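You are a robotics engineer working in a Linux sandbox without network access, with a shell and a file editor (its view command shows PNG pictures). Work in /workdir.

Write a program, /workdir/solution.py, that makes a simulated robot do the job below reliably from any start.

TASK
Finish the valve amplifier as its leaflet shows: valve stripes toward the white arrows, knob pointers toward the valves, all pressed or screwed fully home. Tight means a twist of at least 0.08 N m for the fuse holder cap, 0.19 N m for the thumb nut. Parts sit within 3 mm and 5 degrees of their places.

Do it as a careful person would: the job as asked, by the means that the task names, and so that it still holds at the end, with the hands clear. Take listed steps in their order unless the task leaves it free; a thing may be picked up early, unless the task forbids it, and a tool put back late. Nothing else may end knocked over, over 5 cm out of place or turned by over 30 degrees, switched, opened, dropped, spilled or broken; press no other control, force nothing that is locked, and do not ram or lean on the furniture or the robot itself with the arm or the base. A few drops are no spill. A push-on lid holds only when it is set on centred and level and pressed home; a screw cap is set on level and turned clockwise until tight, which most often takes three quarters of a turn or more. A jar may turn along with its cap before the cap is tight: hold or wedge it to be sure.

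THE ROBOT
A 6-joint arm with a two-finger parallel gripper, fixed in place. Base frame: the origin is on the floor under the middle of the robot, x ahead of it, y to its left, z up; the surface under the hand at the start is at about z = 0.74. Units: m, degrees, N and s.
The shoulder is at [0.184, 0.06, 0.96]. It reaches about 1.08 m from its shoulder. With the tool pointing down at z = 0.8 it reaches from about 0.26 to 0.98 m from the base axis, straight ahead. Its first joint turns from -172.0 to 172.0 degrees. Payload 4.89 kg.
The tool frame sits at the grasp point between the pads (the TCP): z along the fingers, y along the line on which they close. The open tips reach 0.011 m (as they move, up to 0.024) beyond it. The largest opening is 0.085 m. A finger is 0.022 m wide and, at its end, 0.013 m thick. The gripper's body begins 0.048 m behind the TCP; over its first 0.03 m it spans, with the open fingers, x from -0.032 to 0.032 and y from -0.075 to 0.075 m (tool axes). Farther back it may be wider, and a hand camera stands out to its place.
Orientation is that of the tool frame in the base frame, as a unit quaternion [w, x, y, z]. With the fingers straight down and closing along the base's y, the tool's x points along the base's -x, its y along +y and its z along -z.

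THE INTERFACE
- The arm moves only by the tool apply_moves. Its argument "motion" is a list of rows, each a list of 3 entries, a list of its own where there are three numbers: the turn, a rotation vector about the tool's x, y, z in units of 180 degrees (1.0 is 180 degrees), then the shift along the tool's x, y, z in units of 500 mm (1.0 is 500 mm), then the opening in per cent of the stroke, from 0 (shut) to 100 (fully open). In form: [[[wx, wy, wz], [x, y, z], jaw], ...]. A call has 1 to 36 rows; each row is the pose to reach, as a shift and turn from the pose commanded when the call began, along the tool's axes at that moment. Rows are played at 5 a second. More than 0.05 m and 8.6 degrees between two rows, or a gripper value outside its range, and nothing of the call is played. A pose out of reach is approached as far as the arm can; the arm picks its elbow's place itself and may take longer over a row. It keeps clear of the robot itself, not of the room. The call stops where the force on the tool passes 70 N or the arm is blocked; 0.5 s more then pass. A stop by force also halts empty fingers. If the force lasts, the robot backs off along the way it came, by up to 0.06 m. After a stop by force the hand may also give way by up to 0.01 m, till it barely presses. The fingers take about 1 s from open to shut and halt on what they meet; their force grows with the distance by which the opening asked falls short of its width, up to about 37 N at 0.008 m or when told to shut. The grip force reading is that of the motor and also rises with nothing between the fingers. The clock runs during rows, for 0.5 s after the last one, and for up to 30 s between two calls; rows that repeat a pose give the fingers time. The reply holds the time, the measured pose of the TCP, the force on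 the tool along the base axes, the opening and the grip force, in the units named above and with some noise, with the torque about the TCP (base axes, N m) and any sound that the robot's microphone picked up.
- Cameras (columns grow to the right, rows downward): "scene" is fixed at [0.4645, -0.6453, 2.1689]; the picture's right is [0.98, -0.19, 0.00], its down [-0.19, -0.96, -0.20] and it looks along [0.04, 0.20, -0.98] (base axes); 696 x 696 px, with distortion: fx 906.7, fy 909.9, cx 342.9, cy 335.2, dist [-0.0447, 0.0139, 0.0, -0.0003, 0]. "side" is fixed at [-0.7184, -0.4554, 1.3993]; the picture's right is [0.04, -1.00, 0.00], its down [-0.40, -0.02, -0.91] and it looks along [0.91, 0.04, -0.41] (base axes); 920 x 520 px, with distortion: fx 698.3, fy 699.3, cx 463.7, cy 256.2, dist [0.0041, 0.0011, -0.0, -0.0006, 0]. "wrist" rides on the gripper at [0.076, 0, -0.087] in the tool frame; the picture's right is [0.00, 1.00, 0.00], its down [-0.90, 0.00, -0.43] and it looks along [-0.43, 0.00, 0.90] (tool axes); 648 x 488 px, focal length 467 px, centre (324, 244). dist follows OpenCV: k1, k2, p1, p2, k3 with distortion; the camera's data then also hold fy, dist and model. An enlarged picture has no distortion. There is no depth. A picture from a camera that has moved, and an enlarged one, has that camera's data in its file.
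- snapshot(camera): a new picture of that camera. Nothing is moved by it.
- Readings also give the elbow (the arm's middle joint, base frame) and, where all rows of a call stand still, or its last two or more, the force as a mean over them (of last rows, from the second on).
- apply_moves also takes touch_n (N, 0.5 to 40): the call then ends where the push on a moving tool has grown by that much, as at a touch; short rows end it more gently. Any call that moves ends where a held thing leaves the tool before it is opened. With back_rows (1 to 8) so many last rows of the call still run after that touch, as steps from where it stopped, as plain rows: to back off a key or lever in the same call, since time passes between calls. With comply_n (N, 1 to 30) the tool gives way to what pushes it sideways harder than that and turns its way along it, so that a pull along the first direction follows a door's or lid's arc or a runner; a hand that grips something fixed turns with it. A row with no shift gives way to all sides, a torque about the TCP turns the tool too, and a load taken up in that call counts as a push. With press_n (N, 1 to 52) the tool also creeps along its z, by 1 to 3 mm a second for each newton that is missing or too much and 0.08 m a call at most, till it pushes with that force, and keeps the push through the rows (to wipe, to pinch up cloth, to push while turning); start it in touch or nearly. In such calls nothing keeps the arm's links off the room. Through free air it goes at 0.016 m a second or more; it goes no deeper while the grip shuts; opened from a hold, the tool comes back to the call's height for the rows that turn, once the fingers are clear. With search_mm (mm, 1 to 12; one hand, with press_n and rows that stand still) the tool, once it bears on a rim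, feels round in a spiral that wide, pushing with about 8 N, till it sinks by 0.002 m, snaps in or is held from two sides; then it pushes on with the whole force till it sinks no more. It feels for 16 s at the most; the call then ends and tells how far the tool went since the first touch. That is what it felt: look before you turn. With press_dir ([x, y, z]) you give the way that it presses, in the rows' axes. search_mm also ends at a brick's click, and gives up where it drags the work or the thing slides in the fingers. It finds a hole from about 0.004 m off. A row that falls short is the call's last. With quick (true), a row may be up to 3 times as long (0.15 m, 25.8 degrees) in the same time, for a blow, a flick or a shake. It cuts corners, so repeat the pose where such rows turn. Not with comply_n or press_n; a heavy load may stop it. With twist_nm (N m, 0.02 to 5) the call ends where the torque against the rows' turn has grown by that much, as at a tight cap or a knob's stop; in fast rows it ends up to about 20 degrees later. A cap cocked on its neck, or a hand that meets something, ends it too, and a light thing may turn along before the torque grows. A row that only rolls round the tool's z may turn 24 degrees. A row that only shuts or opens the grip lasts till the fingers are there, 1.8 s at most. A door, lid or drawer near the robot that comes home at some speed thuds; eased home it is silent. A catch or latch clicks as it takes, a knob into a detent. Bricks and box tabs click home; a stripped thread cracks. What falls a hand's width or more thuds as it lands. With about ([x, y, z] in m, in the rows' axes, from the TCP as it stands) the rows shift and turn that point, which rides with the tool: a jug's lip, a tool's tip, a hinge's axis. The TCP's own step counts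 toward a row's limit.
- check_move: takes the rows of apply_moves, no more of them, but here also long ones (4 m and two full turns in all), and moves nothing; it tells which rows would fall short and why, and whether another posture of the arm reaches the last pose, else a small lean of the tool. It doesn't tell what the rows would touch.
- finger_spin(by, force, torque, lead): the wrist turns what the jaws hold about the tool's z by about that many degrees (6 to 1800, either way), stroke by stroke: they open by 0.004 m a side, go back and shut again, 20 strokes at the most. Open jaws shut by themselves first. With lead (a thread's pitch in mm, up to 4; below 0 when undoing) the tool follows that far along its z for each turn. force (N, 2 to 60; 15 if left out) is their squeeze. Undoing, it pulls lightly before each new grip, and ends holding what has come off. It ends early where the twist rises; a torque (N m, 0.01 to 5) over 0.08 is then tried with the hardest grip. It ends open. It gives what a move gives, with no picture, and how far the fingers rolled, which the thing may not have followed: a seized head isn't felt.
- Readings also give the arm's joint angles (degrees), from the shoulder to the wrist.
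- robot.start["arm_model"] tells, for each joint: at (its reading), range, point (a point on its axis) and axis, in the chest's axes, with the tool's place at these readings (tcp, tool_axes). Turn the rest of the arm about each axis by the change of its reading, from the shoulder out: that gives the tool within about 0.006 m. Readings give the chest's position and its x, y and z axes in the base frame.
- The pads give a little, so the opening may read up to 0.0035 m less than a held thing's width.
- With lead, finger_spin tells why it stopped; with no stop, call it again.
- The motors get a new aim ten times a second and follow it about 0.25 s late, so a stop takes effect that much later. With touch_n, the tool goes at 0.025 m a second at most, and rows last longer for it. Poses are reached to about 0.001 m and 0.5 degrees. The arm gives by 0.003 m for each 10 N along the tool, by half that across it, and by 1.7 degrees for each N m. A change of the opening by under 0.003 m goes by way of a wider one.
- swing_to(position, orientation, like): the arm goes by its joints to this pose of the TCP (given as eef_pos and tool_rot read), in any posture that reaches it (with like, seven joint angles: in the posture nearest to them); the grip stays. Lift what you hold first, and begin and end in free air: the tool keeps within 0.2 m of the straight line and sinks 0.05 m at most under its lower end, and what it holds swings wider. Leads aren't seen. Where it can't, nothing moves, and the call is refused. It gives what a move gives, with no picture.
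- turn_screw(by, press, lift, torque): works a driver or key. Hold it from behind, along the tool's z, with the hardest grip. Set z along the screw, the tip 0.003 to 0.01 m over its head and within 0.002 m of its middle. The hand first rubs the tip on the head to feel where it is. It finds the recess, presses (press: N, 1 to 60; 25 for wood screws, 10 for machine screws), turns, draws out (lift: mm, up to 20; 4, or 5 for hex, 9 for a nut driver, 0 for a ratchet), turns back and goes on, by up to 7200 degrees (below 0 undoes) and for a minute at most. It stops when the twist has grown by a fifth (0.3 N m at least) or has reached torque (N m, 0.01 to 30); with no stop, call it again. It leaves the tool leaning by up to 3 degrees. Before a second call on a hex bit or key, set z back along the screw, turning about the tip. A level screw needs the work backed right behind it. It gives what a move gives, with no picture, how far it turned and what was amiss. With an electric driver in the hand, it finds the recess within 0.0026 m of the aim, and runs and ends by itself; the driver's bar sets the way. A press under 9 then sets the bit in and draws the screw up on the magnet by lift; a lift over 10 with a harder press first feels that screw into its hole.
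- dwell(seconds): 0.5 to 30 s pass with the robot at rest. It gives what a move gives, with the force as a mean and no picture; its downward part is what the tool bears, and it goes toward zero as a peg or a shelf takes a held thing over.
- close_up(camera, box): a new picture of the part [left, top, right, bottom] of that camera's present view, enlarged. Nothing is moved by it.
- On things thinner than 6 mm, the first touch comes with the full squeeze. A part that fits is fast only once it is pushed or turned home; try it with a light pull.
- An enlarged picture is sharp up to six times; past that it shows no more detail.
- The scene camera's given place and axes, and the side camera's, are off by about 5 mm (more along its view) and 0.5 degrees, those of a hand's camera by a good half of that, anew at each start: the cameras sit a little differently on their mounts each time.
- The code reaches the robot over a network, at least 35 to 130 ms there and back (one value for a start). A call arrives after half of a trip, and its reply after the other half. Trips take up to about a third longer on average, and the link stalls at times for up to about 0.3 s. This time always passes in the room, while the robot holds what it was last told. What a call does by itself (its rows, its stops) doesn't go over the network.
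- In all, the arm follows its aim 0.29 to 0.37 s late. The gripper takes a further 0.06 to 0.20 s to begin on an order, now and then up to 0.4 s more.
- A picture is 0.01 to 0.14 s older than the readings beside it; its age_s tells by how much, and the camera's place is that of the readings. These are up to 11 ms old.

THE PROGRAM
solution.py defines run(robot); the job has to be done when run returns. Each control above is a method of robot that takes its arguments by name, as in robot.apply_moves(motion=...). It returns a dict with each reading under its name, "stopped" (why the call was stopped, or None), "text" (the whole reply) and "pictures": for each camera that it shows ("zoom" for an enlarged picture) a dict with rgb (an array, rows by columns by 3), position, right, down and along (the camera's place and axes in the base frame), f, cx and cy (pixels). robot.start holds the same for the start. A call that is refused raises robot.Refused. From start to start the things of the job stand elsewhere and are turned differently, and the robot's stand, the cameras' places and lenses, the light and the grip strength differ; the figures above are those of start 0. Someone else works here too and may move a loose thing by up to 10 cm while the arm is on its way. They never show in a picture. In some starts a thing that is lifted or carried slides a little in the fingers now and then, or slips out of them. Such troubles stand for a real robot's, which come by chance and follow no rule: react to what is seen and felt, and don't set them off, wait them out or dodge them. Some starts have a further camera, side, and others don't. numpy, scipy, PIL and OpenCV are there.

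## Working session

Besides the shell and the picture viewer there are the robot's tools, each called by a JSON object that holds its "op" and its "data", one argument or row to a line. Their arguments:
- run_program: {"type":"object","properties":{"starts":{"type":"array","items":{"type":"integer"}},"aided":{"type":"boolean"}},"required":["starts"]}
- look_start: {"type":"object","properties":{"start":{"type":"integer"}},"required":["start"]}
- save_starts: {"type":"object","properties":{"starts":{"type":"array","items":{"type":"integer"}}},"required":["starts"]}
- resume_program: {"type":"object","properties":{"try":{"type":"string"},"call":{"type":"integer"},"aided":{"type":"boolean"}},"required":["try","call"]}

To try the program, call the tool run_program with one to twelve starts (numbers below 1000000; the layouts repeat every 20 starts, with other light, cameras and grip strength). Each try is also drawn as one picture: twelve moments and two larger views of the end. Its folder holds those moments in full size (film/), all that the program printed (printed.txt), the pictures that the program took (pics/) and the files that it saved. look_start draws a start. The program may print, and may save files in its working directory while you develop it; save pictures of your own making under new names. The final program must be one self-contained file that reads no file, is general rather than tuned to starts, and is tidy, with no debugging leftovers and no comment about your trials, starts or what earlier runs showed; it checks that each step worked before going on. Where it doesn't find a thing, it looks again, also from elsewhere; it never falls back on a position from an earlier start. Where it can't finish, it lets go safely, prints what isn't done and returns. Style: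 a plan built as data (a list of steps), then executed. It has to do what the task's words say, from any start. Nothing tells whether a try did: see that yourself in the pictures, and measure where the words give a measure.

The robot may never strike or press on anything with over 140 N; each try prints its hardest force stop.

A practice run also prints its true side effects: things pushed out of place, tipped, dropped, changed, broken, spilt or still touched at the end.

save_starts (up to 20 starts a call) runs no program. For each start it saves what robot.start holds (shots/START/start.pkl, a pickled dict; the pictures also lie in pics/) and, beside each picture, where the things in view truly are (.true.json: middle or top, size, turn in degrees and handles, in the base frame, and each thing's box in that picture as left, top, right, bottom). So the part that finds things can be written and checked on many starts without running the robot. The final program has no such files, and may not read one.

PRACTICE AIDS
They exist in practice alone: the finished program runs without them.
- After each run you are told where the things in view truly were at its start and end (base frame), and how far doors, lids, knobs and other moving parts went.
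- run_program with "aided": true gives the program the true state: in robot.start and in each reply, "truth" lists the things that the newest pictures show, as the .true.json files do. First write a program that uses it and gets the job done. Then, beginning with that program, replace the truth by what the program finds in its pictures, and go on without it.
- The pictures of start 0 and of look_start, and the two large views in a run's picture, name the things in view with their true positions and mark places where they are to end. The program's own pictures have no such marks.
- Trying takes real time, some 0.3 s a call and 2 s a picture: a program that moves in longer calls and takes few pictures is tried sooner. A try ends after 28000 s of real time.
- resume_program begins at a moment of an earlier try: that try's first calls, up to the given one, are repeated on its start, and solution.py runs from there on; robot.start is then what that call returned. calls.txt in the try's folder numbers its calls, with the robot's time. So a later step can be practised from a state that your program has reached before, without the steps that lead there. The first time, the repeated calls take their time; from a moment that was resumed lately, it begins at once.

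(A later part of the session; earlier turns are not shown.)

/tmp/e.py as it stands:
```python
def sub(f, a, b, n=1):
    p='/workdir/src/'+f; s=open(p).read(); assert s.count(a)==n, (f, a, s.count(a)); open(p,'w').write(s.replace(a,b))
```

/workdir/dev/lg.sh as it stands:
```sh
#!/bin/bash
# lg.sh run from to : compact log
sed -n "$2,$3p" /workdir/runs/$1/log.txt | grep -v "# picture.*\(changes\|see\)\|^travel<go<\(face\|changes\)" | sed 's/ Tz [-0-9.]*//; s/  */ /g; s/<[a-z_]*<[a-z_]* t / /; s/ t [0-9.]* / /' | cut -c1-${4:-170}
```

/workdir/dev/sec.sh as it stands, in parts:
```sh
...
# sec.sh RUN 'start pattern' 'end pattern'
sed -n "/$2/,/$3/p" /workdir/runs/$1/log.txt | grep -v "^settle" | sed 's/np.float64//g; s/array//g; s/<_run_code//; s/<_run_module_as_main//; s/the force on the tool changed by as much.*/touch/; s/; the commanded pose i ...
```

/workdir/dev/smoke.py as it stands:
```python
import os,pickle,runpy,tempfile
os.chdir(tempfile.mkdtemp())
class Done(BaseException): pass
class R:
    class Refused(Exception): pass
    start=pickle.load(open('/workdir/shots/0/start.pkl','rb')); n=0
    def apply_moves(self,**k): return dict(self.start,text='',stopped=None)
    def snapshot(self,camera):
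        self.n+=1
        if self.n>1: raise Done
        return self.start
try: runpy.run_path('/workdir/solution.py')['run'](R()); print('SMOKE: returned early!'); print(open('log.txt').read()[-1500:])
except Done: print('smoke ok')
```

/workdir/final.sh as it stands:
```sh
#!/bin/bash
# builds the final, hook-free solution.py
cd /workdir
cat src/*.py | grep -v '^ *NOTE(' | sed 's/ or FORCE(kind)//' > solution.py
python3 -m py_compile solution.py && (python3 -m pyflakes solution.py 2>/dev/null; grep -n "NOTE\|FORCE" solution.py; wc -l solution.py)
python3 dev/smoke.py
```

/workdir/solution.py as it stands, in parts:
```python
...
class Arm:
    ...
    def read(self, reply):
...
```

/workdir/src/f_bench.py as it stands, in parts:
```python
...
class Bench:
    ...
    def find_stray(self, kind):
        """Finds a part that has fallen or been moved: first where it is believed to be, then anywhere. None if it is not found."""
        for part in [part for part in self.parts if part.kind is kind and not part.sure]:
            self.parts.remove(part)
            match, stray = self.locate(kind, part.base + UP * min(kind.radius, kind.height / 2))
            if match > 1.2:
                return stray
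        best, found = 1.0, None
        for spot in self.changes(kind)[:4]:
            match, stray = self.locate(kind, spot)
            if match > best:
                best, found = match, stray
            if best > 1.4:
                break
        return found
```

```bash
cd /workdir; n=$(grep -n '!! the part slipped' runs/030_start121/log.txt | cut -d: -f1); dev/lg.sh 030_start121 $((n-8)) $((n+1)) 200; grep -n '\* \(!!\|locate\|shift\|==\)\|truth [a-z]' runs/030_start121/log.txt | sed "s/np.float64//g; s/array//g; s/\([0-9]\.[0-9][0-9]\)[0-9]*/\1/g" | cut -c1-250 | sed -n 5,32p; for s in 135 136 125; do echo; n=$(grep -n '!! the part slipped' runs/030_start$s/log.txt | cut -d: -f1); dev/lg.sh 030_start$s $((n-5)) $((n+16)) 200; done
```

```text
settle 314.9 [-235.5 134.3 86.5] h -30.0 F [-0.4 -0.6 -0.2] w 54.6 0.0 
settle 315.9 [-234.6 134.2 86.4] h -30.0 F [-1.3 1.3 0.1] w 54.6 0.0 
set_jaw 317.6 [-234.6 134.2 86.7] h -30.0 F [0.9 0. 0.6] w 39.7 21.2 
 # picture 43 look_at<measure_hold<grasp<take
 * hold rectifier valve 0.54 [ 0.1 0. -66.7] [-0. 1.3 0. ] | truth [-0.7 -0.4] top 0.0 yaw -103.0 tilt 0
 * mark 0.40 -124.11 -124.15
move 319.7 [-234.8 135. 118.9] h -30.0 F [-0.9 -0.3 -1.5] w 39.7 21.6 
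travel 321.9 [-177.5 113.5 302.3] h -34.0 F [-0.5 -0.5 0.9] w 0.0 16.3 ['heard: thud', 'stopped in row 9: the held thing left the tool; the commanded pose is now the measured one']
 * !! the part slipped out of the fingers
 * == rectifier valve 1
215:  * == rectifier valve 0
239:  * !! the part slipped out of the fingers
240:  * == rectifier valve 1
310:  * locate rectifier valve 0.33 [-320.  196.   16.] [-319.8  179.6   15.7] 85.82 87.37
311:  * shift {'worth': (15.84), 'tcp': ([ 851.8, -260.9,  777.8]), 'heading': (-44.45), 'lean': 0.0, 'release': (4.18), 'foot': ([ -4.3,   0. , -39.3]), 'slant': -90.0} [311. -85.   0.] -105.00
339:  * locate rectifier valve 0.25 [311. -85.  21.] [254.7 -82.5  16.7] 85.74 1.57
340:  * shift {'worth': (30.25), 'tcp': ([ 213.5, -553.6,  769.2]), 'heading': (43.17), 'lean': -35.0, 'release': (50.73), 'foot': ([ -8.4,   0. , -56.6]), 'slant': 0.0} [-249.7  -34.4   20. ] 75.00
371:  * locate rectifier valve 0.16 [-249.7  -34.4   41. ] [-250.1  -34.3   19.4] 0.30 274.77
414:  * locate rectifier valve 0.20 [-240.  -40.   36.] [-250.5  -34.4   19.8] 0.44 274.28
424:  * locate rectifier valve 0.02 [ 414. -250.   16.] [ 413.8 -241.4  132.5] 177.70 201.69
483:  * == shield can 0
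515:  * == shield can 0
550:  * == red knob 0
559:  * !! the red knob is not where it was seen
560:  * == red knob 1
586:  * locate red knob 0.78 [ 204.  -102.     9.5] [ 203.6 -100.6   -0.6] 1.25 None
622:  * == black knob 0
631:  * locate black knob 0.76 [251.  -57.    9.5] [251.2 -54.7  -0.2] 3.46 None
669:  * == black knob 0
704:  * == red knob 0
759:  * == lamp jewel 0
792:  * == fuse 0
822:  * == fuse holder cap 0
985:  * == valve guard 0
1015:  * == thumb nut 0
1130:  * == thumb nut 0

 # picture 120 look_at<measure_hold<grasp<take
 * hold thumb nut 0.66 [ 0.1 -0. -26.7] [-0.1 -0. 0. ]
move 1130.7 [224.5 50. 45.9] h 79.8 F [-0.5 1. -1. ] w 25.0 27.6 
 * stroke 165.00 327.50
travel 1133.7 [ 60. 28.1 249.6] h 45.2 F [ 1. -0.3 -0.8] w 0.0 22.8 ['heard: thud', 'stopped in row 11: the held thing left the tool; the commanded pose is now the measured one']
 * !! the part slipped out of the fingers
 * == thumb nut 1
set_jaw 1134.8 [ 61.6 27.9 250.5] h 45.9 F [ 0.1 1.2 -0.5] w 7.9 0.2 
travel 1136.4 [ 61. 27.6 276.3] h 45.9 F [-0.4 -0.4 1. ] w 7.9 0.0 
set_jaw 1138.2 [ 61. 27.6 276.3] h 45.9 F [-0.6 0.9 -0.7] w 85.3 0.1 
 * panel 0.66 [-0.1 0.1 0. ]
 * thumb nut [(0.92, array([374., -64.])), (0.92, array([280., 32.]))]
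 # picture 125 look_at<locate<find_stray<make_ready

settle 1013.1 [-369.3 112.3 22.4] h -9.6 F [ 0.1 0.6 -0.7] w 65.9 0.1 
settle 1014.1 [-369.2 113.4 23.7] h -9.6 F [0.5 0.5 0.5] w 65.9 0.0 
set_jaw 1015.9 [-369.2 113.4 23.7] h -9.6 F [-0.9 -0.7 0.3] w 54.0 37.1 
move 1017.9 [-368.1 113.8 52.6] h -9.6 F [-0.7 -1.3 -1.2] w 54.0 37.4 
travel 1020.6 [-244.4 76.2 245.4] h -36.7 F [-0.1 0.1 -0.5] w 0.0 27.4 ['heard: thud', 'stopped in row 11: the held thing left the tool; the commanded pose is now the measured one']
 * !! the part slipped out of the fingers
 * == valve guard 1
set_jaw 1022.0 [-246.7 77.2 246.4] h -36.4 F [0.1 0. 0.4] w 8.2 0.0 
travel 1023.8 [-247.1 77.2 275.8] h -36.4 F [0.5 0.3 0.2] w 8.2 0.0 
set_jaw 1026.0 [-247.1 77.2 275.8] h -36.4 F [0.4 0. 0.1] w 85.0 0.1 
 * panel 0.70 [ 0.2 -0.5 0. ]
 * guard 0.82
 # picture 105 check_chassis<lay_on<carry_out
 * panel 0.00 [0. 0. 0.]
 * panel 0.70 [ 0.1 -0.1 0. ]

settle 1035.9 [-389.6 96.1 62.1] h -11.9 F [ 0.1 -0.5 0.2] w 65.7 0.1 
feel 1038.8 [-390.4 95.5 22.5] h -11.9 F [ 0.5 -0.9 -0.3] w 65.7 0.1 
set_jaw 1040.5 [-390.2 95.4 22.7] h -11.9 F [-0.7 -1. 0. ] w 54.1 39.1 
move 1042.5 [-389.1 94.9 52.9] h -11.9 F [-0.7 0.2 -0.8] w 54.1 39.6 
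travel 1045.0 [-265.4 67. 245.4] h -36.6 F [-1.8 -2.1 -0.2] w 0.1 28.6 ['heard: thud', 'stopped in row 10: the held thing left the tool; the commanded pose is now the measured one']
 * !! the part slipped out of the fingers
 * == valve guard 1
set_jaw 1046.3 [-268.3 66.2 245.8] h -36.4 F [ 0.7 0. -0.1] w 7.9 0.1 
travel 1048.0 [-269.8 66.2 276.1] h -36.4 F [-0.3 -0.1 0. ] w 7.9 0.0 
set_jaw 1049.9 [-269.8 66.2 276.1] h -36.4 F [ 0.3 -0.5 0.1] w 85.1 0.1 
 * panel 0.66 [ 0. -0. 0.]
 * guard 0.83
 # picture 106 check_chassis<lay_on<carry_out
 * panel 0.00 [0. 0. 0.]
 * panel 0.65 [ 0. -0.2 0. ]
```

```bash
cd /workdir; cat > /tmp/p.py <<'E'
exec(open('/tmp/e.py').read())
sub('f_bench.py','''            if match > 1.2:
                return stray
''','''            as_believed = stray.axis[2] > 0.995 and np.linalg.norm(stray.base - part.base) < 3
            if match > (0.7 if as_believed else 1.2):
                return stray
''')
E
python3 /tmp/p.py; ./final.sh; cat > dev/unused.py <<'E'
import ast,collections
src=open('/workdir/solution.py').read(); tree=ast.parse(src)
loads=collections.Counter(n.id for n in ast.walk(tree) if isinstance(n,ast.Name) and isinstance(n.ctx,ast.Load))
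attrs=collections.Counter(n.attr for n in ast.walk(tree) if isinstance(n,ast.Attribute) and isinstance(n.ctx,ast.Load))
for n in tree.body:
    names=[n.name] if isinstance(n,(ast.FunctionDef,ast.ClassDef)) else [x.id for x in ast.walk(n) if isinstance(x,ast.Name) and isinstance(x.ctx,ast.Store)] if isinstance(n,ast.Assign) else [a.asname or a.name for a in n.names] if isinstance(n,(ast.Import,ast.ImportFrom)) else []
    for x in names:
        if not loads[x] and x!='_': print('unused global',x)
for n in ast.walk(tree):
    if isinstance(n,ast.ClassDef):
        for f in n.body:
            if isinstance(f,ast.FunctionDef) and not attrs[f.name] and f.name!='__init__': print('unused method',f.name)
    if isinstance(n,ast.Attribute) and isinstance(n.ctx,ast.Store) and not attrs[n.attr]: print('unused attr',n.attr,n.lineno)
    if isinstance(n,ast.FunctionDef):
        L={x.id for x in ast.walk(n) if isinstance(x,ast.Name) and isinstance(x.ctx,ast.Load)}
        S={x.id for x in ast.walk(n) if isinstance(x,ast.Name) and isinstance(x.ctx,ast.Store)}|{a.arg for a in n.args.args}
        for x in S-L-{'_','self'}: print('unused local',n.name,x)
import builtins
defined={x.id for x in ast.walk(tree) if isinstance(x,ast.Name) and isinstance(x.ctx,ast.Store)}|{x.name for x in ast.walk(tree) if isinstance(x,(ast.FunctionDef,ast.ClassDef,ast.ExceptHandler))}|{x.arg for x in ast.walk(tree) if isinstance(x,ast.arg)}|{x.asname or x.name for x in ast.walk(tree) if isinstance(x,ast.alias)}
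print('undefined',set(loads)-defined-set(dir(builtins)))
print('long lines',[(i+1,len(l)) for i,l in enumerate(src.split('\n')) if len(l)>135])
E
python3 dev/unused.py; grep -n -B1 -A1 '^ *NOTE(' src/f_bench.py src/g_job.py | grep -v "^--" | cut -c1-170 | head -120
```

```text
2108 solution.py
smoke ok
unused local survey score
unused local screw_on bench
unused attr force 955
undefined set()
long lines [(1354, 140), (1360, 137), (1697, 141), (1999, 141)]
src/f_bench.py-111-        score, self.leaflet = find_leaflet([self.hide_furniture(view) for view in views], self.chassis)
src/f_bench.py:112:        NOTE('leaflet', score, self.chassis.local(self.leaflet.origin), wrap(self.leaflet.yaw - self.chassis.yaw))
src/f_bench.py-113-        self.find_rack(views[-1])
src/f_bench.py-148-        score, shift = edge_fit(view, points, onward, self.chassis.axes.T, 3.0)
src/f_bench.py:149:        NOTE('panel', score, shift @ self.chassis.axes)
src/f_bench.py-150-        return score > 0.45 and np.linalg.norm(shift) < 1.0
src/f_bench.py-163-            score, chassis = fit_frame(view, Frame(at_height(rough.origin, self.table), rough.yaw), *PANEL_EDGES, reach=8.0)
src/f_bench.py:164:            NOTE('chassis anew', score, self.chassis.local(chassis.origin), wrap(chassis.yaw - self.chassis.yaw))
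src/f_bench.py-165-            if score > 0.55:
src/f_bench.py-195-                found = candidates(views, kind, area, 220, 300)[:self.stock(kind)]
src/f_bench.py:196:                NOTE(kind.name, [(round(score, 2), self.chassis.local(base)[:2]) for score, base in found])
src/f_bench.py-197-                for base in (base for score, base in found if score > 0.5):
src/f_bench.py-207-            view = None
src/f_bench.py:208:            NOTE('rack', score)
src/f_bench.py-209-            views = [self.see(self.rack.world(-20, 0, 30), self.rack.yaw + turn, -8, 350) for turn in (40, -40)]
src/f_bench.py-218-                    strength, mark = max(stripe(seen, kind, fit[1]) for seen, fit in zip(views, fits))
src/f_bench.py:219:                    NOTE(kind.name, np.array([10 * fit[0] for fit in fits]), self.rack.local(found), strength, wrap(mark - self.rack.yaw - 180))
src/f_bench.py-220-                    if score > 0.38:
src/f_bench.py-232-            view = None
src/f_bench.py:233:            NOTE('guard', score)
src/f_bench.py-234-            if score > 0.45:
src/f_bench.py-239-                            for top in (POST_SHOULDER, POST_TOP)), key=lambda found: found[0])
src/f_bench.py:240:        NOTE('guard on the posts', score, self.chassis.local(guard.origin))
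src/f_bench.py-241-        self.guard = guard if score > 0.45 else None
src/f_bench.py-263-        mark = max(stripe(view, kind, base) for view in views)[1] if kind in RACK_STOCK else None
src/f_bench.py:264:        NOTE('locate', kind.name, score, self.chassis.local(around), self.chassis.local(base), np.degrees(np.arccos(axis[2])), mark)
src/f_bench.py-265-        return score / SHAPES[kind].fair, Part(kind, base, mark, axis=axis)
src/g_job.py-127-        score, base = pinpoint(view, kind, part.base, reach)
src/g_job.py:128:        NOTE('inspect', kind.name, score, base - part.base, part=Part(kind, base))
src/g_job.py-129-        if score < kind.faint:
src/g_job.py-133-            strength, mark = read_mark(view, kind, base)
src/g_job.py:134:            NOTE('mark', strength, mark, part.mark)
src/g_job.py-135-            if strength > 2 * FAINT_MARK:
src/g_job.py-154-        room, heading = self.way_to_take(part, spot)
src/g_job.py:155:        NOTE('way', room, wrap(heading - bench.back))
src/g_job.py-156-        if room < LEAST_ROOM and kind in KNOBS:
src/g_job.py-162-            room, heading = self.way_to_take(part, spot)
src/g_job.py:163:            NOTE('way', room, wrap(heading - bench.back))
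src/g_job.py-164-        if room < 0:
src/g_job.py-219-            score, base, axes = self.measure_swing(view, score, base)
src/g_job.py:220:        NOTE('hold', kind.name, score, held.base, (base - arm.place) @ arm.upright - held.base, part=Part(kind, base))
src/g_job.py-221-        if score < kind.faint:
src/g_job.py-225-            strength, mark = read_mark(view, kind, base, axes)
src/g_job.py:226:            NOTE('mark', strength, wrap(mark), wrap(held.mark))
src/g_job.py-227-            if strength > FAINT_MARK and abs(wrap(mark - held.mark)) < 40:
src/g_job.py-246-        score, swing, base, axes = max(fits, key=lambda fit: fit[0])
src/g_job.py:247:        NOTE('swing', fits[0][0], score, swing, (base - arm.place) @ arm.upright)
src/g_job.py-248-        if abs(swing) >= 8 and score > held.kind.faint:
src/g_job.py-279-            left = arm.feel(home, LIGHT_TOUCH, 2.0 if self.held.kind is CAN else 1.0, beyond=4.0)
src/g_job.py:280:            NOTE('lowered', self.held.kind.name, left, arm.heard)
src/g_job.py-281-            if left < give or 'snap' in arm.heard:
src/g_job.py-283-            arm.search(8.0)
src/g_job.py:284:            NOTE('searched', arm.place - home, arm.heard)
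src/g_job.py-285-            home = at_height(arm.place, home[2])
src/g_job.py-348-        home = self.tcp_for(seat, heading)
src/g_job.py:349:        NOTE('room', self.room(kind, seat, [heading]), wrap(heading - bench.back))
src/g_job.py-350-        arm.move(home + UP * (grip.lead + 4), heading, step=4.0)
src/g_job.py-370-        strength, mark = (0.0, 0.0) if grip.mark is None else read_mark(view, kind, base + shift)
src/g_job.py:371:        NOTE('gap', kind.name, score, shift, strength, None if grip.mark is None else wrap(mark - bench.back - grip.mark), part=Part(kind, base + shift))
src/g_job.py-372-        if score < kind.faint:
src/g_job.py-404-            arm.feel(home, grip.push, 1.0, beyond=0.33 * grip.push + 5)
src/g_job.py:405:            NOTE('pushed', kind.name, arm.place - home, arm.heard)
src/g_job.py-406-        arm.move(at_height(home, arm.place[2]), ease=False)
src/g_job.py-432-            twists.append(self.arm.twist)
src/g_job.py:433:        NOTE('tighten', (100 * np.array(twists)).astype(int))
src/g_job.py-434-        return twists[-1] >= thread.twist + 0.07 or np.mean(sorted(twists)[-5:]) > thread.twist + 0.03
src/g_job.py-440-        first, sweep = self.free_stroke(kind, tight)
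src/g_job.py:441:        NOTE('stroke', wrap(first - bench.back), sweep)
src/g_job.py-442-        self.set_on(spot)
src/g_job.py-454-            self.regrip(kind, tight + UP * (grip.height + max(thread.depth - PITCH * turned / 360, 0.0)), first)
src/g_job.py:455:        NOTE('seated', kind.name, turned, arm.heard)
src/g_job.py-456-        self.leave(tight)
src/g_job.py-464-        score, guard = fit_frame(view, Frame(guard.origin + shift, guard.yaw), *GUARD_EDGES, reach=2.5)
src/g_job.py:465:        NOTE('hold guard', score, hand.local(guard.origin), wrap(guard.yaw - hand.yaw))
src/g_job.py-466-        if score < 0.45:
src/g_job.py-480-        score, guard = fit_frame(arm.look(), guard, *GUARD_EDGES)
src/g_job.py:481:        NOTE('guard', score)
src/g_job.py-482-        if score < 0.5:
src/g_job.py-495-        score, guard = fit_frame(bench.see(seat.origin, bench.back, 15, 330), seat, *GUARD_EDGES)
src/g_job.py:496:        NOTE('guard on', score, seat.local(guard.origin), wrap(guard.yaw - seat.yaw))
src/g_job.py-497-        if score < 0.45 or apart(guard.origin, seat.origin) > 2.5:
```

```bash
cd /workdir && cat final.sh && cat build.sh && ./final.sh && python3 dev/unused.py; wc -l src/*.py; ls runs | tail -3
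```

```text
#!/bin/bash
# builds the final, hook-free solution.py
cd /workdir
cat src/*.py | grep -v '^ *NOTE(' | sed 's/ or FORCE(kind)//' > solution.py
python3 -m py_compile solution.py && (python3 -m pyflakes solution.py 2>/dev/null; grep -n "NOTE\|FORCE" solution.py; wc -l solution.py)
python3 dev/smoke.py
#!/bin/bash
cd /workdir; cat src/*.py "$@" > solution.py; python3 -m py_compile solution.py && python3 -m pyflakes solution.py 2>/dev/null | grep -v "imported but\|redefinition" | head
python3 dev/smoke.py
2108 solution.py
smoke ok
unused local survey score
unused local screw_on bench
unused attr force 955
undefined set()
long lines [(1354, 140), (1360, 137), (1697, 141), (1999, 141)]
   155 src/a_base.py
    87 src/b_chassis.py
   377 src/c_parts.py
    83 src/d_room.py
   185 src/d_stray.py
   242 src/e_arm.py
   282 src/f_bench.py
   498 src/g_job.py
   167 src/h_rescue.py
    63 src/i_plan.py
  2139 total
030_start137
030_start138
030_start139
```

```bash
cd /workdir && cat src/f_bench.py
```

```text
# ---------------------------------------------------------------- the bench

SAFE_LEVEL = 245.0
FAINT_MARK = 0.15
LOOSE_STOCK = {RED_KNOB: 2, BLACK_KNOB: 2, JEWEL: 1, CAP: 1, NUT: 2, CAN: 2}
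RACK_STOCK = {SHORT_VALVE: 2, TALL_VALVE: 2, RECTIFIER: 1, FUSE: 1}
# Views as (x, y on the chassis, heading from its back, lean, distance).
CHASSIS_VIEWS = ((0, 0, 0, 0, 320), (-90, 0, 0, 0, 320), (-30, -90, 80, 0, 320), (30, 70, 80, 10, 320),
                 (0, 0, 30, 25, 320), (90, 0, 0, -12, 370), (-20, 70, -90, 0, 320), (20, -90, -90, 15, 320))
OVERVIEW = (0, 60, 0, 10, 480)
LEAFLET_VIEW = (0, 330, 0, -5, 600)
LOOSE_VIEWS = ((270, 40, -90, 5, 520), (290, -40, 0, 0, 450), (290, 150, 0, 0, 450))
MORE_LOOSE_VIEWS = ((250, -110, 70, 15, 380), (250, 210, 70, 15, 380), (380, 40, 70, 15, 420))
RACK_VIEWS = ((-300, 50, 80, 10, 470), (-320, 20, 0, 5, 520), (-300, 50, -80, 10, 520))


class Part:
    """A part: the middle of its base, and the direction of its stripe or pointer if it has one.

    It is `sure` if it is known to stand upright there.
    """

    def __init__(self, kind, base, mark=None, sure=True, axis=UP):
        self.kind, self.base, self.mark, self.sure, self.axis = kind, base, mark, sure, axis


class Bench:
    """What is known of the things on the table, and the looks that keep it up to date.

    `parts` wait on the table or in the rack; `fitted` are on the chassis, in its frame.
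    `references` are the poses and pictures of the first survey, and `surveyed` the parts' bodies at that time.
    """

    def __init__(self, arm):
        self.arm = arm
        self.chassis = self.rack = self.guard = self.leaflet = None
        self.parts, self.fitted, self.vacated = [], [], []
        self.references, self.surveyed, self.grey = [], None, None
        self.level = SAFE_LEVEL

    @property
    def back(self):
        return self.chassis.yaw + 90.0

    @property
    def table(self):
        return TABLE_GUESS if self.chassis is None else self.chassis.origin[2]

    def go(self, place, heading, lean=0.0, ease=True):
        self.arm.travel(place, heading, lean, self.table + self.level, ease)

    def face(self, target, heading, lean, distance):
        """Turns the hand camera to the target, from a safe height."""
        place = viewpoint(target, heading, lean, distance)
        place[2] = max(place[2], self.table + self.level)
        place = self.arm.within_reach(place, pointing_down(heading, lean))
        roll = self.arm.wrist_turn(place, heading)
        self.go(place, heading + roll - np.clip(roll, -WRIST_LIMIT, WRIST_LIMIT), lean, ease=False)

    def see(self, target, heading, lean, distance):
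        self.face(target, heading, lean, distance)
        view = self.arm.look()
        if self.surveyed is None:
            self.references.append((self.arm.aim, self.arm.heading, lean, view))
        return view

    def see_from(self, x, y, turn, lean, distance):
        return self.see(self.chassis.world(x, y), self.back + turn, lean, distance)

    def columns(self, around, radius=12.0):
        """Everything that the hand could meet, except what stands right at a place."""
        columns = [chassis_columns(self.chassis), leaflet_columns(self.leaflet), block(self.rack, *RACK_SPAN, -30, 30, RACK_TOP)]
        columns += [part_columns(part.kind, part.base) for part in self.parts]
        columns += [block(self.chassis, -168, 168, -27, 27, part.base[2] + GUARD_TOP) if part.kind is GUARD
                    else part_columns(part.kind, self.chassis.world(*part.base)) for part in self.fitted]
        if self.guard is not None:
            columns.append(block(self.guard, -168, 168, -27, 27, GUARD_TOP))
        columns = np.vstack(columns)
        return columns[(np.hypot(*(columns[:, :2] - around[:2]).T) > radius) | (columns[:, 2] == 0)]

    def relief(self):
        """The heights of all that is known, with the unsurveyed corner at the back right as out of bounds."""
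        return Relief(self.chassis.origin, np.vstack([self.columns(np.zeros(3)), block(self.chassis, 460, 760, 190, 490, 250)]))

    def bodies(self):
        """The corners of a convex body round each round part, whether it waits or is fitted."""
        things = [(part.kind, part.base) for part in self.parts]
        things += [(part.kind, self.chassis.world(*part.base)) for part in self.fitted if part.kind is not GUARD]
        return [np.vstack([ring_points(base, np.eye(3), kind.radius + 3, z, np.arange(0, 360, 30)) for z in (0, kind.height + 2)])
                for kind, base in things]

    def hide_furniture(self, view):
        """Marks the chassis, what is on it and the leaflet as not to be searched."""
        boxes = [((-182, -91, 0), (182, 103, DECK)), ((-152, 47, DECK), (157, 103, 112))]
        boxes += [((x - 6, y - 6, DECK), (x + 6, y + 6, POST_TOP)) for x, y in POSTS]
        for part in self.fitted:
            half = np.array([168 if part.kind is GUARD else part.kind.radius, part.kind.radius, 0])
            boxes.append((part.base - half, part.base + half + UP * part.kind.height))
        for low, high in boxes:
            cover(view, self.chassis.world(*box_corners(low, high).T))
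        if self.leaflet is not None:
            cover(view, self.leaflet.world(*leaflet_points(np.array([-210, 210, 210, -210]), np.array([0, 0, 297, 297])).T))
        return view

    def survey(self):
        self.find_chassis()
        self.grey = table_grey(self.see_from(*OVERVIEW))
        views = [self.see_from(*place) for place in LOOSE_VIEWS + (LEAFLET_VIEW,) + RACK_VIEWS[:1]]
        score, self.leaflet = find_leaflet([self.hide_furniture(view) for view in views], self.chassis)
        NOTE('leaflet', score, self.chassis.local(self.leaflet.origin), wrap(self.leaflet.yaw - self.chassis.yaw))
        self.find_rack(views[-1])
        self.find_guard(views[-1])
        self.find_loose(views[:3])
        self.surveyed = self.bodies()

    def find_chassis(self):
        """Finds the bare chassis and, from its pin holes, the hand camera's true mount."""
        arm = self.arm
        cameras, pictures = zip(*arm.robot.start['pictures'].items())
        for swing in (-35, 70, -35, None):
            for _, guess in sorted((spot_chassis(View(picture)) for picture in pictures), key=lambda found: -found[0]):
                _, chassis = spot_chassis(self.see(guess.world(0, 0, DECK), guess.yaw + 90, 10, 420))
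                if self.calibrate(chassis):
                    return
            if swing is not None:
                self.go(arm.pivot + rot_z(swing) @ (arm.aim - arm.pivot), arm.heading + swing, ease=False)
                pictures = [arm.robot.snapshot(camera=name)['pictures'][name] for name in cameras]
        raise Trouble('the chassis was not found')

    def calibrate(self, chassis):
        views = []
        for x, y, turn, lean, distance in CHASSIS_VIEWS:
            views.append(self.see(chassis.world(x, y, SOCKET_TOP), chassis.yaw + 90 + turn, lean, distance))
            if len(views) == 1 and len(pin_holes(views[0], chassis, 16)[0]) < 24:
                return False
        for reach in (16, 2):
            chassis, mount, error = adjust(views, [pin_holes(view, chassis, reach) for view in views], chassis)
        if error > 0.4:
            return False
        self.chassis, self.arm.mount = chassis, mount
        self.arm.learn_bias()
        return True

    def panel_fits(self, view):
        points, onward = (self.chassis.world(*edges.T) for edges in PANEL_EDGES)
        score, shift = edge_fit(view, points, onward, self.chassis.axes.T, 3.0)
        NOTE('panel', score, shift @ self.chassis.axes)
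        return score > 0.45 and np.linalg.norm(shift) < 1.0

    def check_chassis(self):
        if not self.panel_fits(self.arm.look()) and not self.panel_fits(self.see_from(*OVERVIEW)):
            raise Trouble('the chassis is not where it was')

    def follow_chassis(self):
        """Finds the chassis anew if it has been moved."""
        for turn in (0, 30, -30):
            view = self.see_from(0, 60, turn, 10, 480)
            if self.panel_fits(view):
                return
            _, rough = spot_chassis(view)
            score, chassis = fit_frame(view, Frame(at_height(rough.origin, self.table), rough.yaw), *PANEL_EDGES, reach=8.0)
            NOTE('chassis anew', score, self.chassis.local(chassis.origin), wrap(chassis.yaw - self.chassis.yaw))
            if score > 0.55:
                self.chassis = chassis
                return
        raise Trouble('the chassis was not found again')

    def find_again(self, kind):
        self.follow_chassis()
        if kind is GUARD:
            self.find_guard()
        elif kind in RACK_STOCK:
            self.find_rack()
        else:
            self.find_loose()

    def stock(self, kind):
        """How many parts of a kind are still to be fitted."""
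        return {**LOOSE_STOCK, **RACK_STOCK}[kind] - sum(part.kind is kind for part in self.fitted)

    def missing(self, kinds):
        return [kind for kind in kinds if sum(part.kind is kind for part in self.parts) < self.stock(kind)]

    def find_loose(self, views=None):
        """Finds the parts that stand on the table, with more looks if any is missing."""
        views = views or [self.see_from(*place) for place in LOOSE_VIEWS]
        area = Frame(self.chassis.world(290, 40), self.chassis.yaw)
        known = [part for part in self.parts if part.sure]
        for more in ((), MORE_LOOSE_VIEWS):
            views = [self.hide_furniture(view) for view in views + [self.see_from(*place) for place in more]]
            self.parts = [part for part in self.parts if part.kind not in LOOSE_STOCK]
            for kind in self.missing(LOOSE_STOCK):
                found = candidates(views, kind, area, 220, 300)[:self.stock(kind)]
                NOTE(kind.name, [(round(score, 2), self.chassis.local(base)[:2]) for score, base in found])
                for base in (base for score, base in found if score > 0.5):
                    unmoved = any(part.kind is kind and apart(part.base, base) < 6 for part in known)
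                    self.parts.append(Part(kind, base, sure=unmoved or self.surveyed is None))
            if not self.missing(LOOSE_STOCK):
                return

    def find_rack(self, view=None):
        """Finds the rack and what stands in it, with more looks if anything is missing."""
        for place in RACK_VIEWS:
            score, self.rack = find_rack(view or self.see_from(*place), Frame(self.chassis.world(-270, 40), self.back))
            view = None
            NOTE('rack', score)
            views = [self.see(self.rack.world(-20, 0, 30), self.rack.yaw + turn, -8, 350) for turn in (40, -40)]
            self.parts = [part for part in self.parts if part.kind not in RACK_STOCK]
            shifts = []
            for seat in RACK_SEATS:
                base = self.rack.world(seat, 0, RACK_TOP)
                kind = valve_kind(views, base)
                if kind in self.missing(RACK_STOCK):
                    fits = [pinpoint(seen, kind, base, 7.0) for seen in views]
                    score, found = max(fits, key=lambda fit: fit[0])
                    strength, mark = max(stripe(seen, kind, fit[1]) for seen, fit in zip(views, fits))
                    NOTE(kind.name, np.array([10 * fit[0] for fit in fits]), self.rack.local(found), strength, wrap(mark - self.rack.yaw - 180))
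                    if score > 0.38:
                        self.parts.append(Part(kind, found, mark, sure=strength > FAINT_MARK))
                        shifts.append(found - base)
            if shifts:
                self.rack = Frame(self.rack.origin + np.median(shifts, 0), self.rack.yaw)
            self.parts += [Part(FUSE, self.rack.world(RACK_FUSE, 0, 4.0))] * self.stock(FUSE)
            if not self.missing(RACK_STOCK):
                return

    def find_guard(self, view=None):
        for place in RACK_VIEWS:
            score, guard = find_guard(view or self.see_from(*place), Frame(self.chassis.world(-360, 40), self.back), 200, range(-40, 41, 4))
            view = None
            NOTE('guard', score)
            if score > 0.45:
                self.guard = guard
                return
        view = self.see_from(*OVERVIEW)
        score, guard = max((find_guard(view, Frame(self.chassis.world(0, 0, top - GUARD_TOP + 3), self.chassis.yaw), 20, range(-8, 9, 4))
                            for top in (POST_SHOULDER, POST_TOP)), key=lambda found: found[0])
        NOTE('guard on the posts', score, self.chassis.local(guard.origin))
        self.guard = guard if score > 0.45 else None

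    def changes(self, kind):
        """Repeats the survey's looks. Gives the places where something new has the colour of a kind of part."""
        pairs = []
        for place, heading, lean, old in self.references:
            self.go(place, heading, lean, ease=False)
            new = self.arm.look()
            old.remount(self.arm.mount)
            for corners in self.bodies():
                cover(new, corners)
            pairs.append((painted_over(old, self.surveyed), new))
        return new_spots(pairs, kind, self.relief(), Frame(self.chassis.world(0, 40), self.chassis.yaw))

    def locate(self, kind, around):
        """Looks from four sides at a part that lies near a place in any attitude. Gives the match, 1 being fair, and the part."""
        relief, views = self.relief(), []
        for turn in (135, 45, -45, -135):
            self.face(around, self.back + turn, -8, 370)
            views.append(self.arm.look_at(around, max(kind.height, 45)))
            relief.shade(views[-1], around)
        score, base, axis = fit_pose(views, kind, around, relief, self.grey)
        mark = max(stripe(view, kind, base) for view in views)[1] if kind in RACK_STOCK else None
        NOTE('locate', kind.name, score, self.chassis.local(around), self.chassis.local(base), np.degrees(np.arccos(axis[2])), mark)
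        return score / SHAPES[kind].fair, Part(kind, base, mark, axis=axis)

    def find_stray(self, kind):
        """Finds a part that has fallen or been moved: first where it is believed to be, then anywhere. None if it is not found."""
        for part in [part for part in self.parts if part.kind is kind and not part.sure]:
            self.parts.remove(part)
            match, stray = self.locate(kind, part.base + UP * min(kind.radius, kind.height / 2))
            as_believed = stray.axis[2] > 0.995 and np.linalg.norm(stray.base - part.base) < 3
            if match > (0.7 if as_believed else 1.2):
                return stray
        best, found = 1.0, None
        for spot in self.changes(kind)[:4]:
            match, stray = self.locate(kind, spot)
            if match > best:
                best, found = match, stray
            if best > 1.4:
                break
        return found
```

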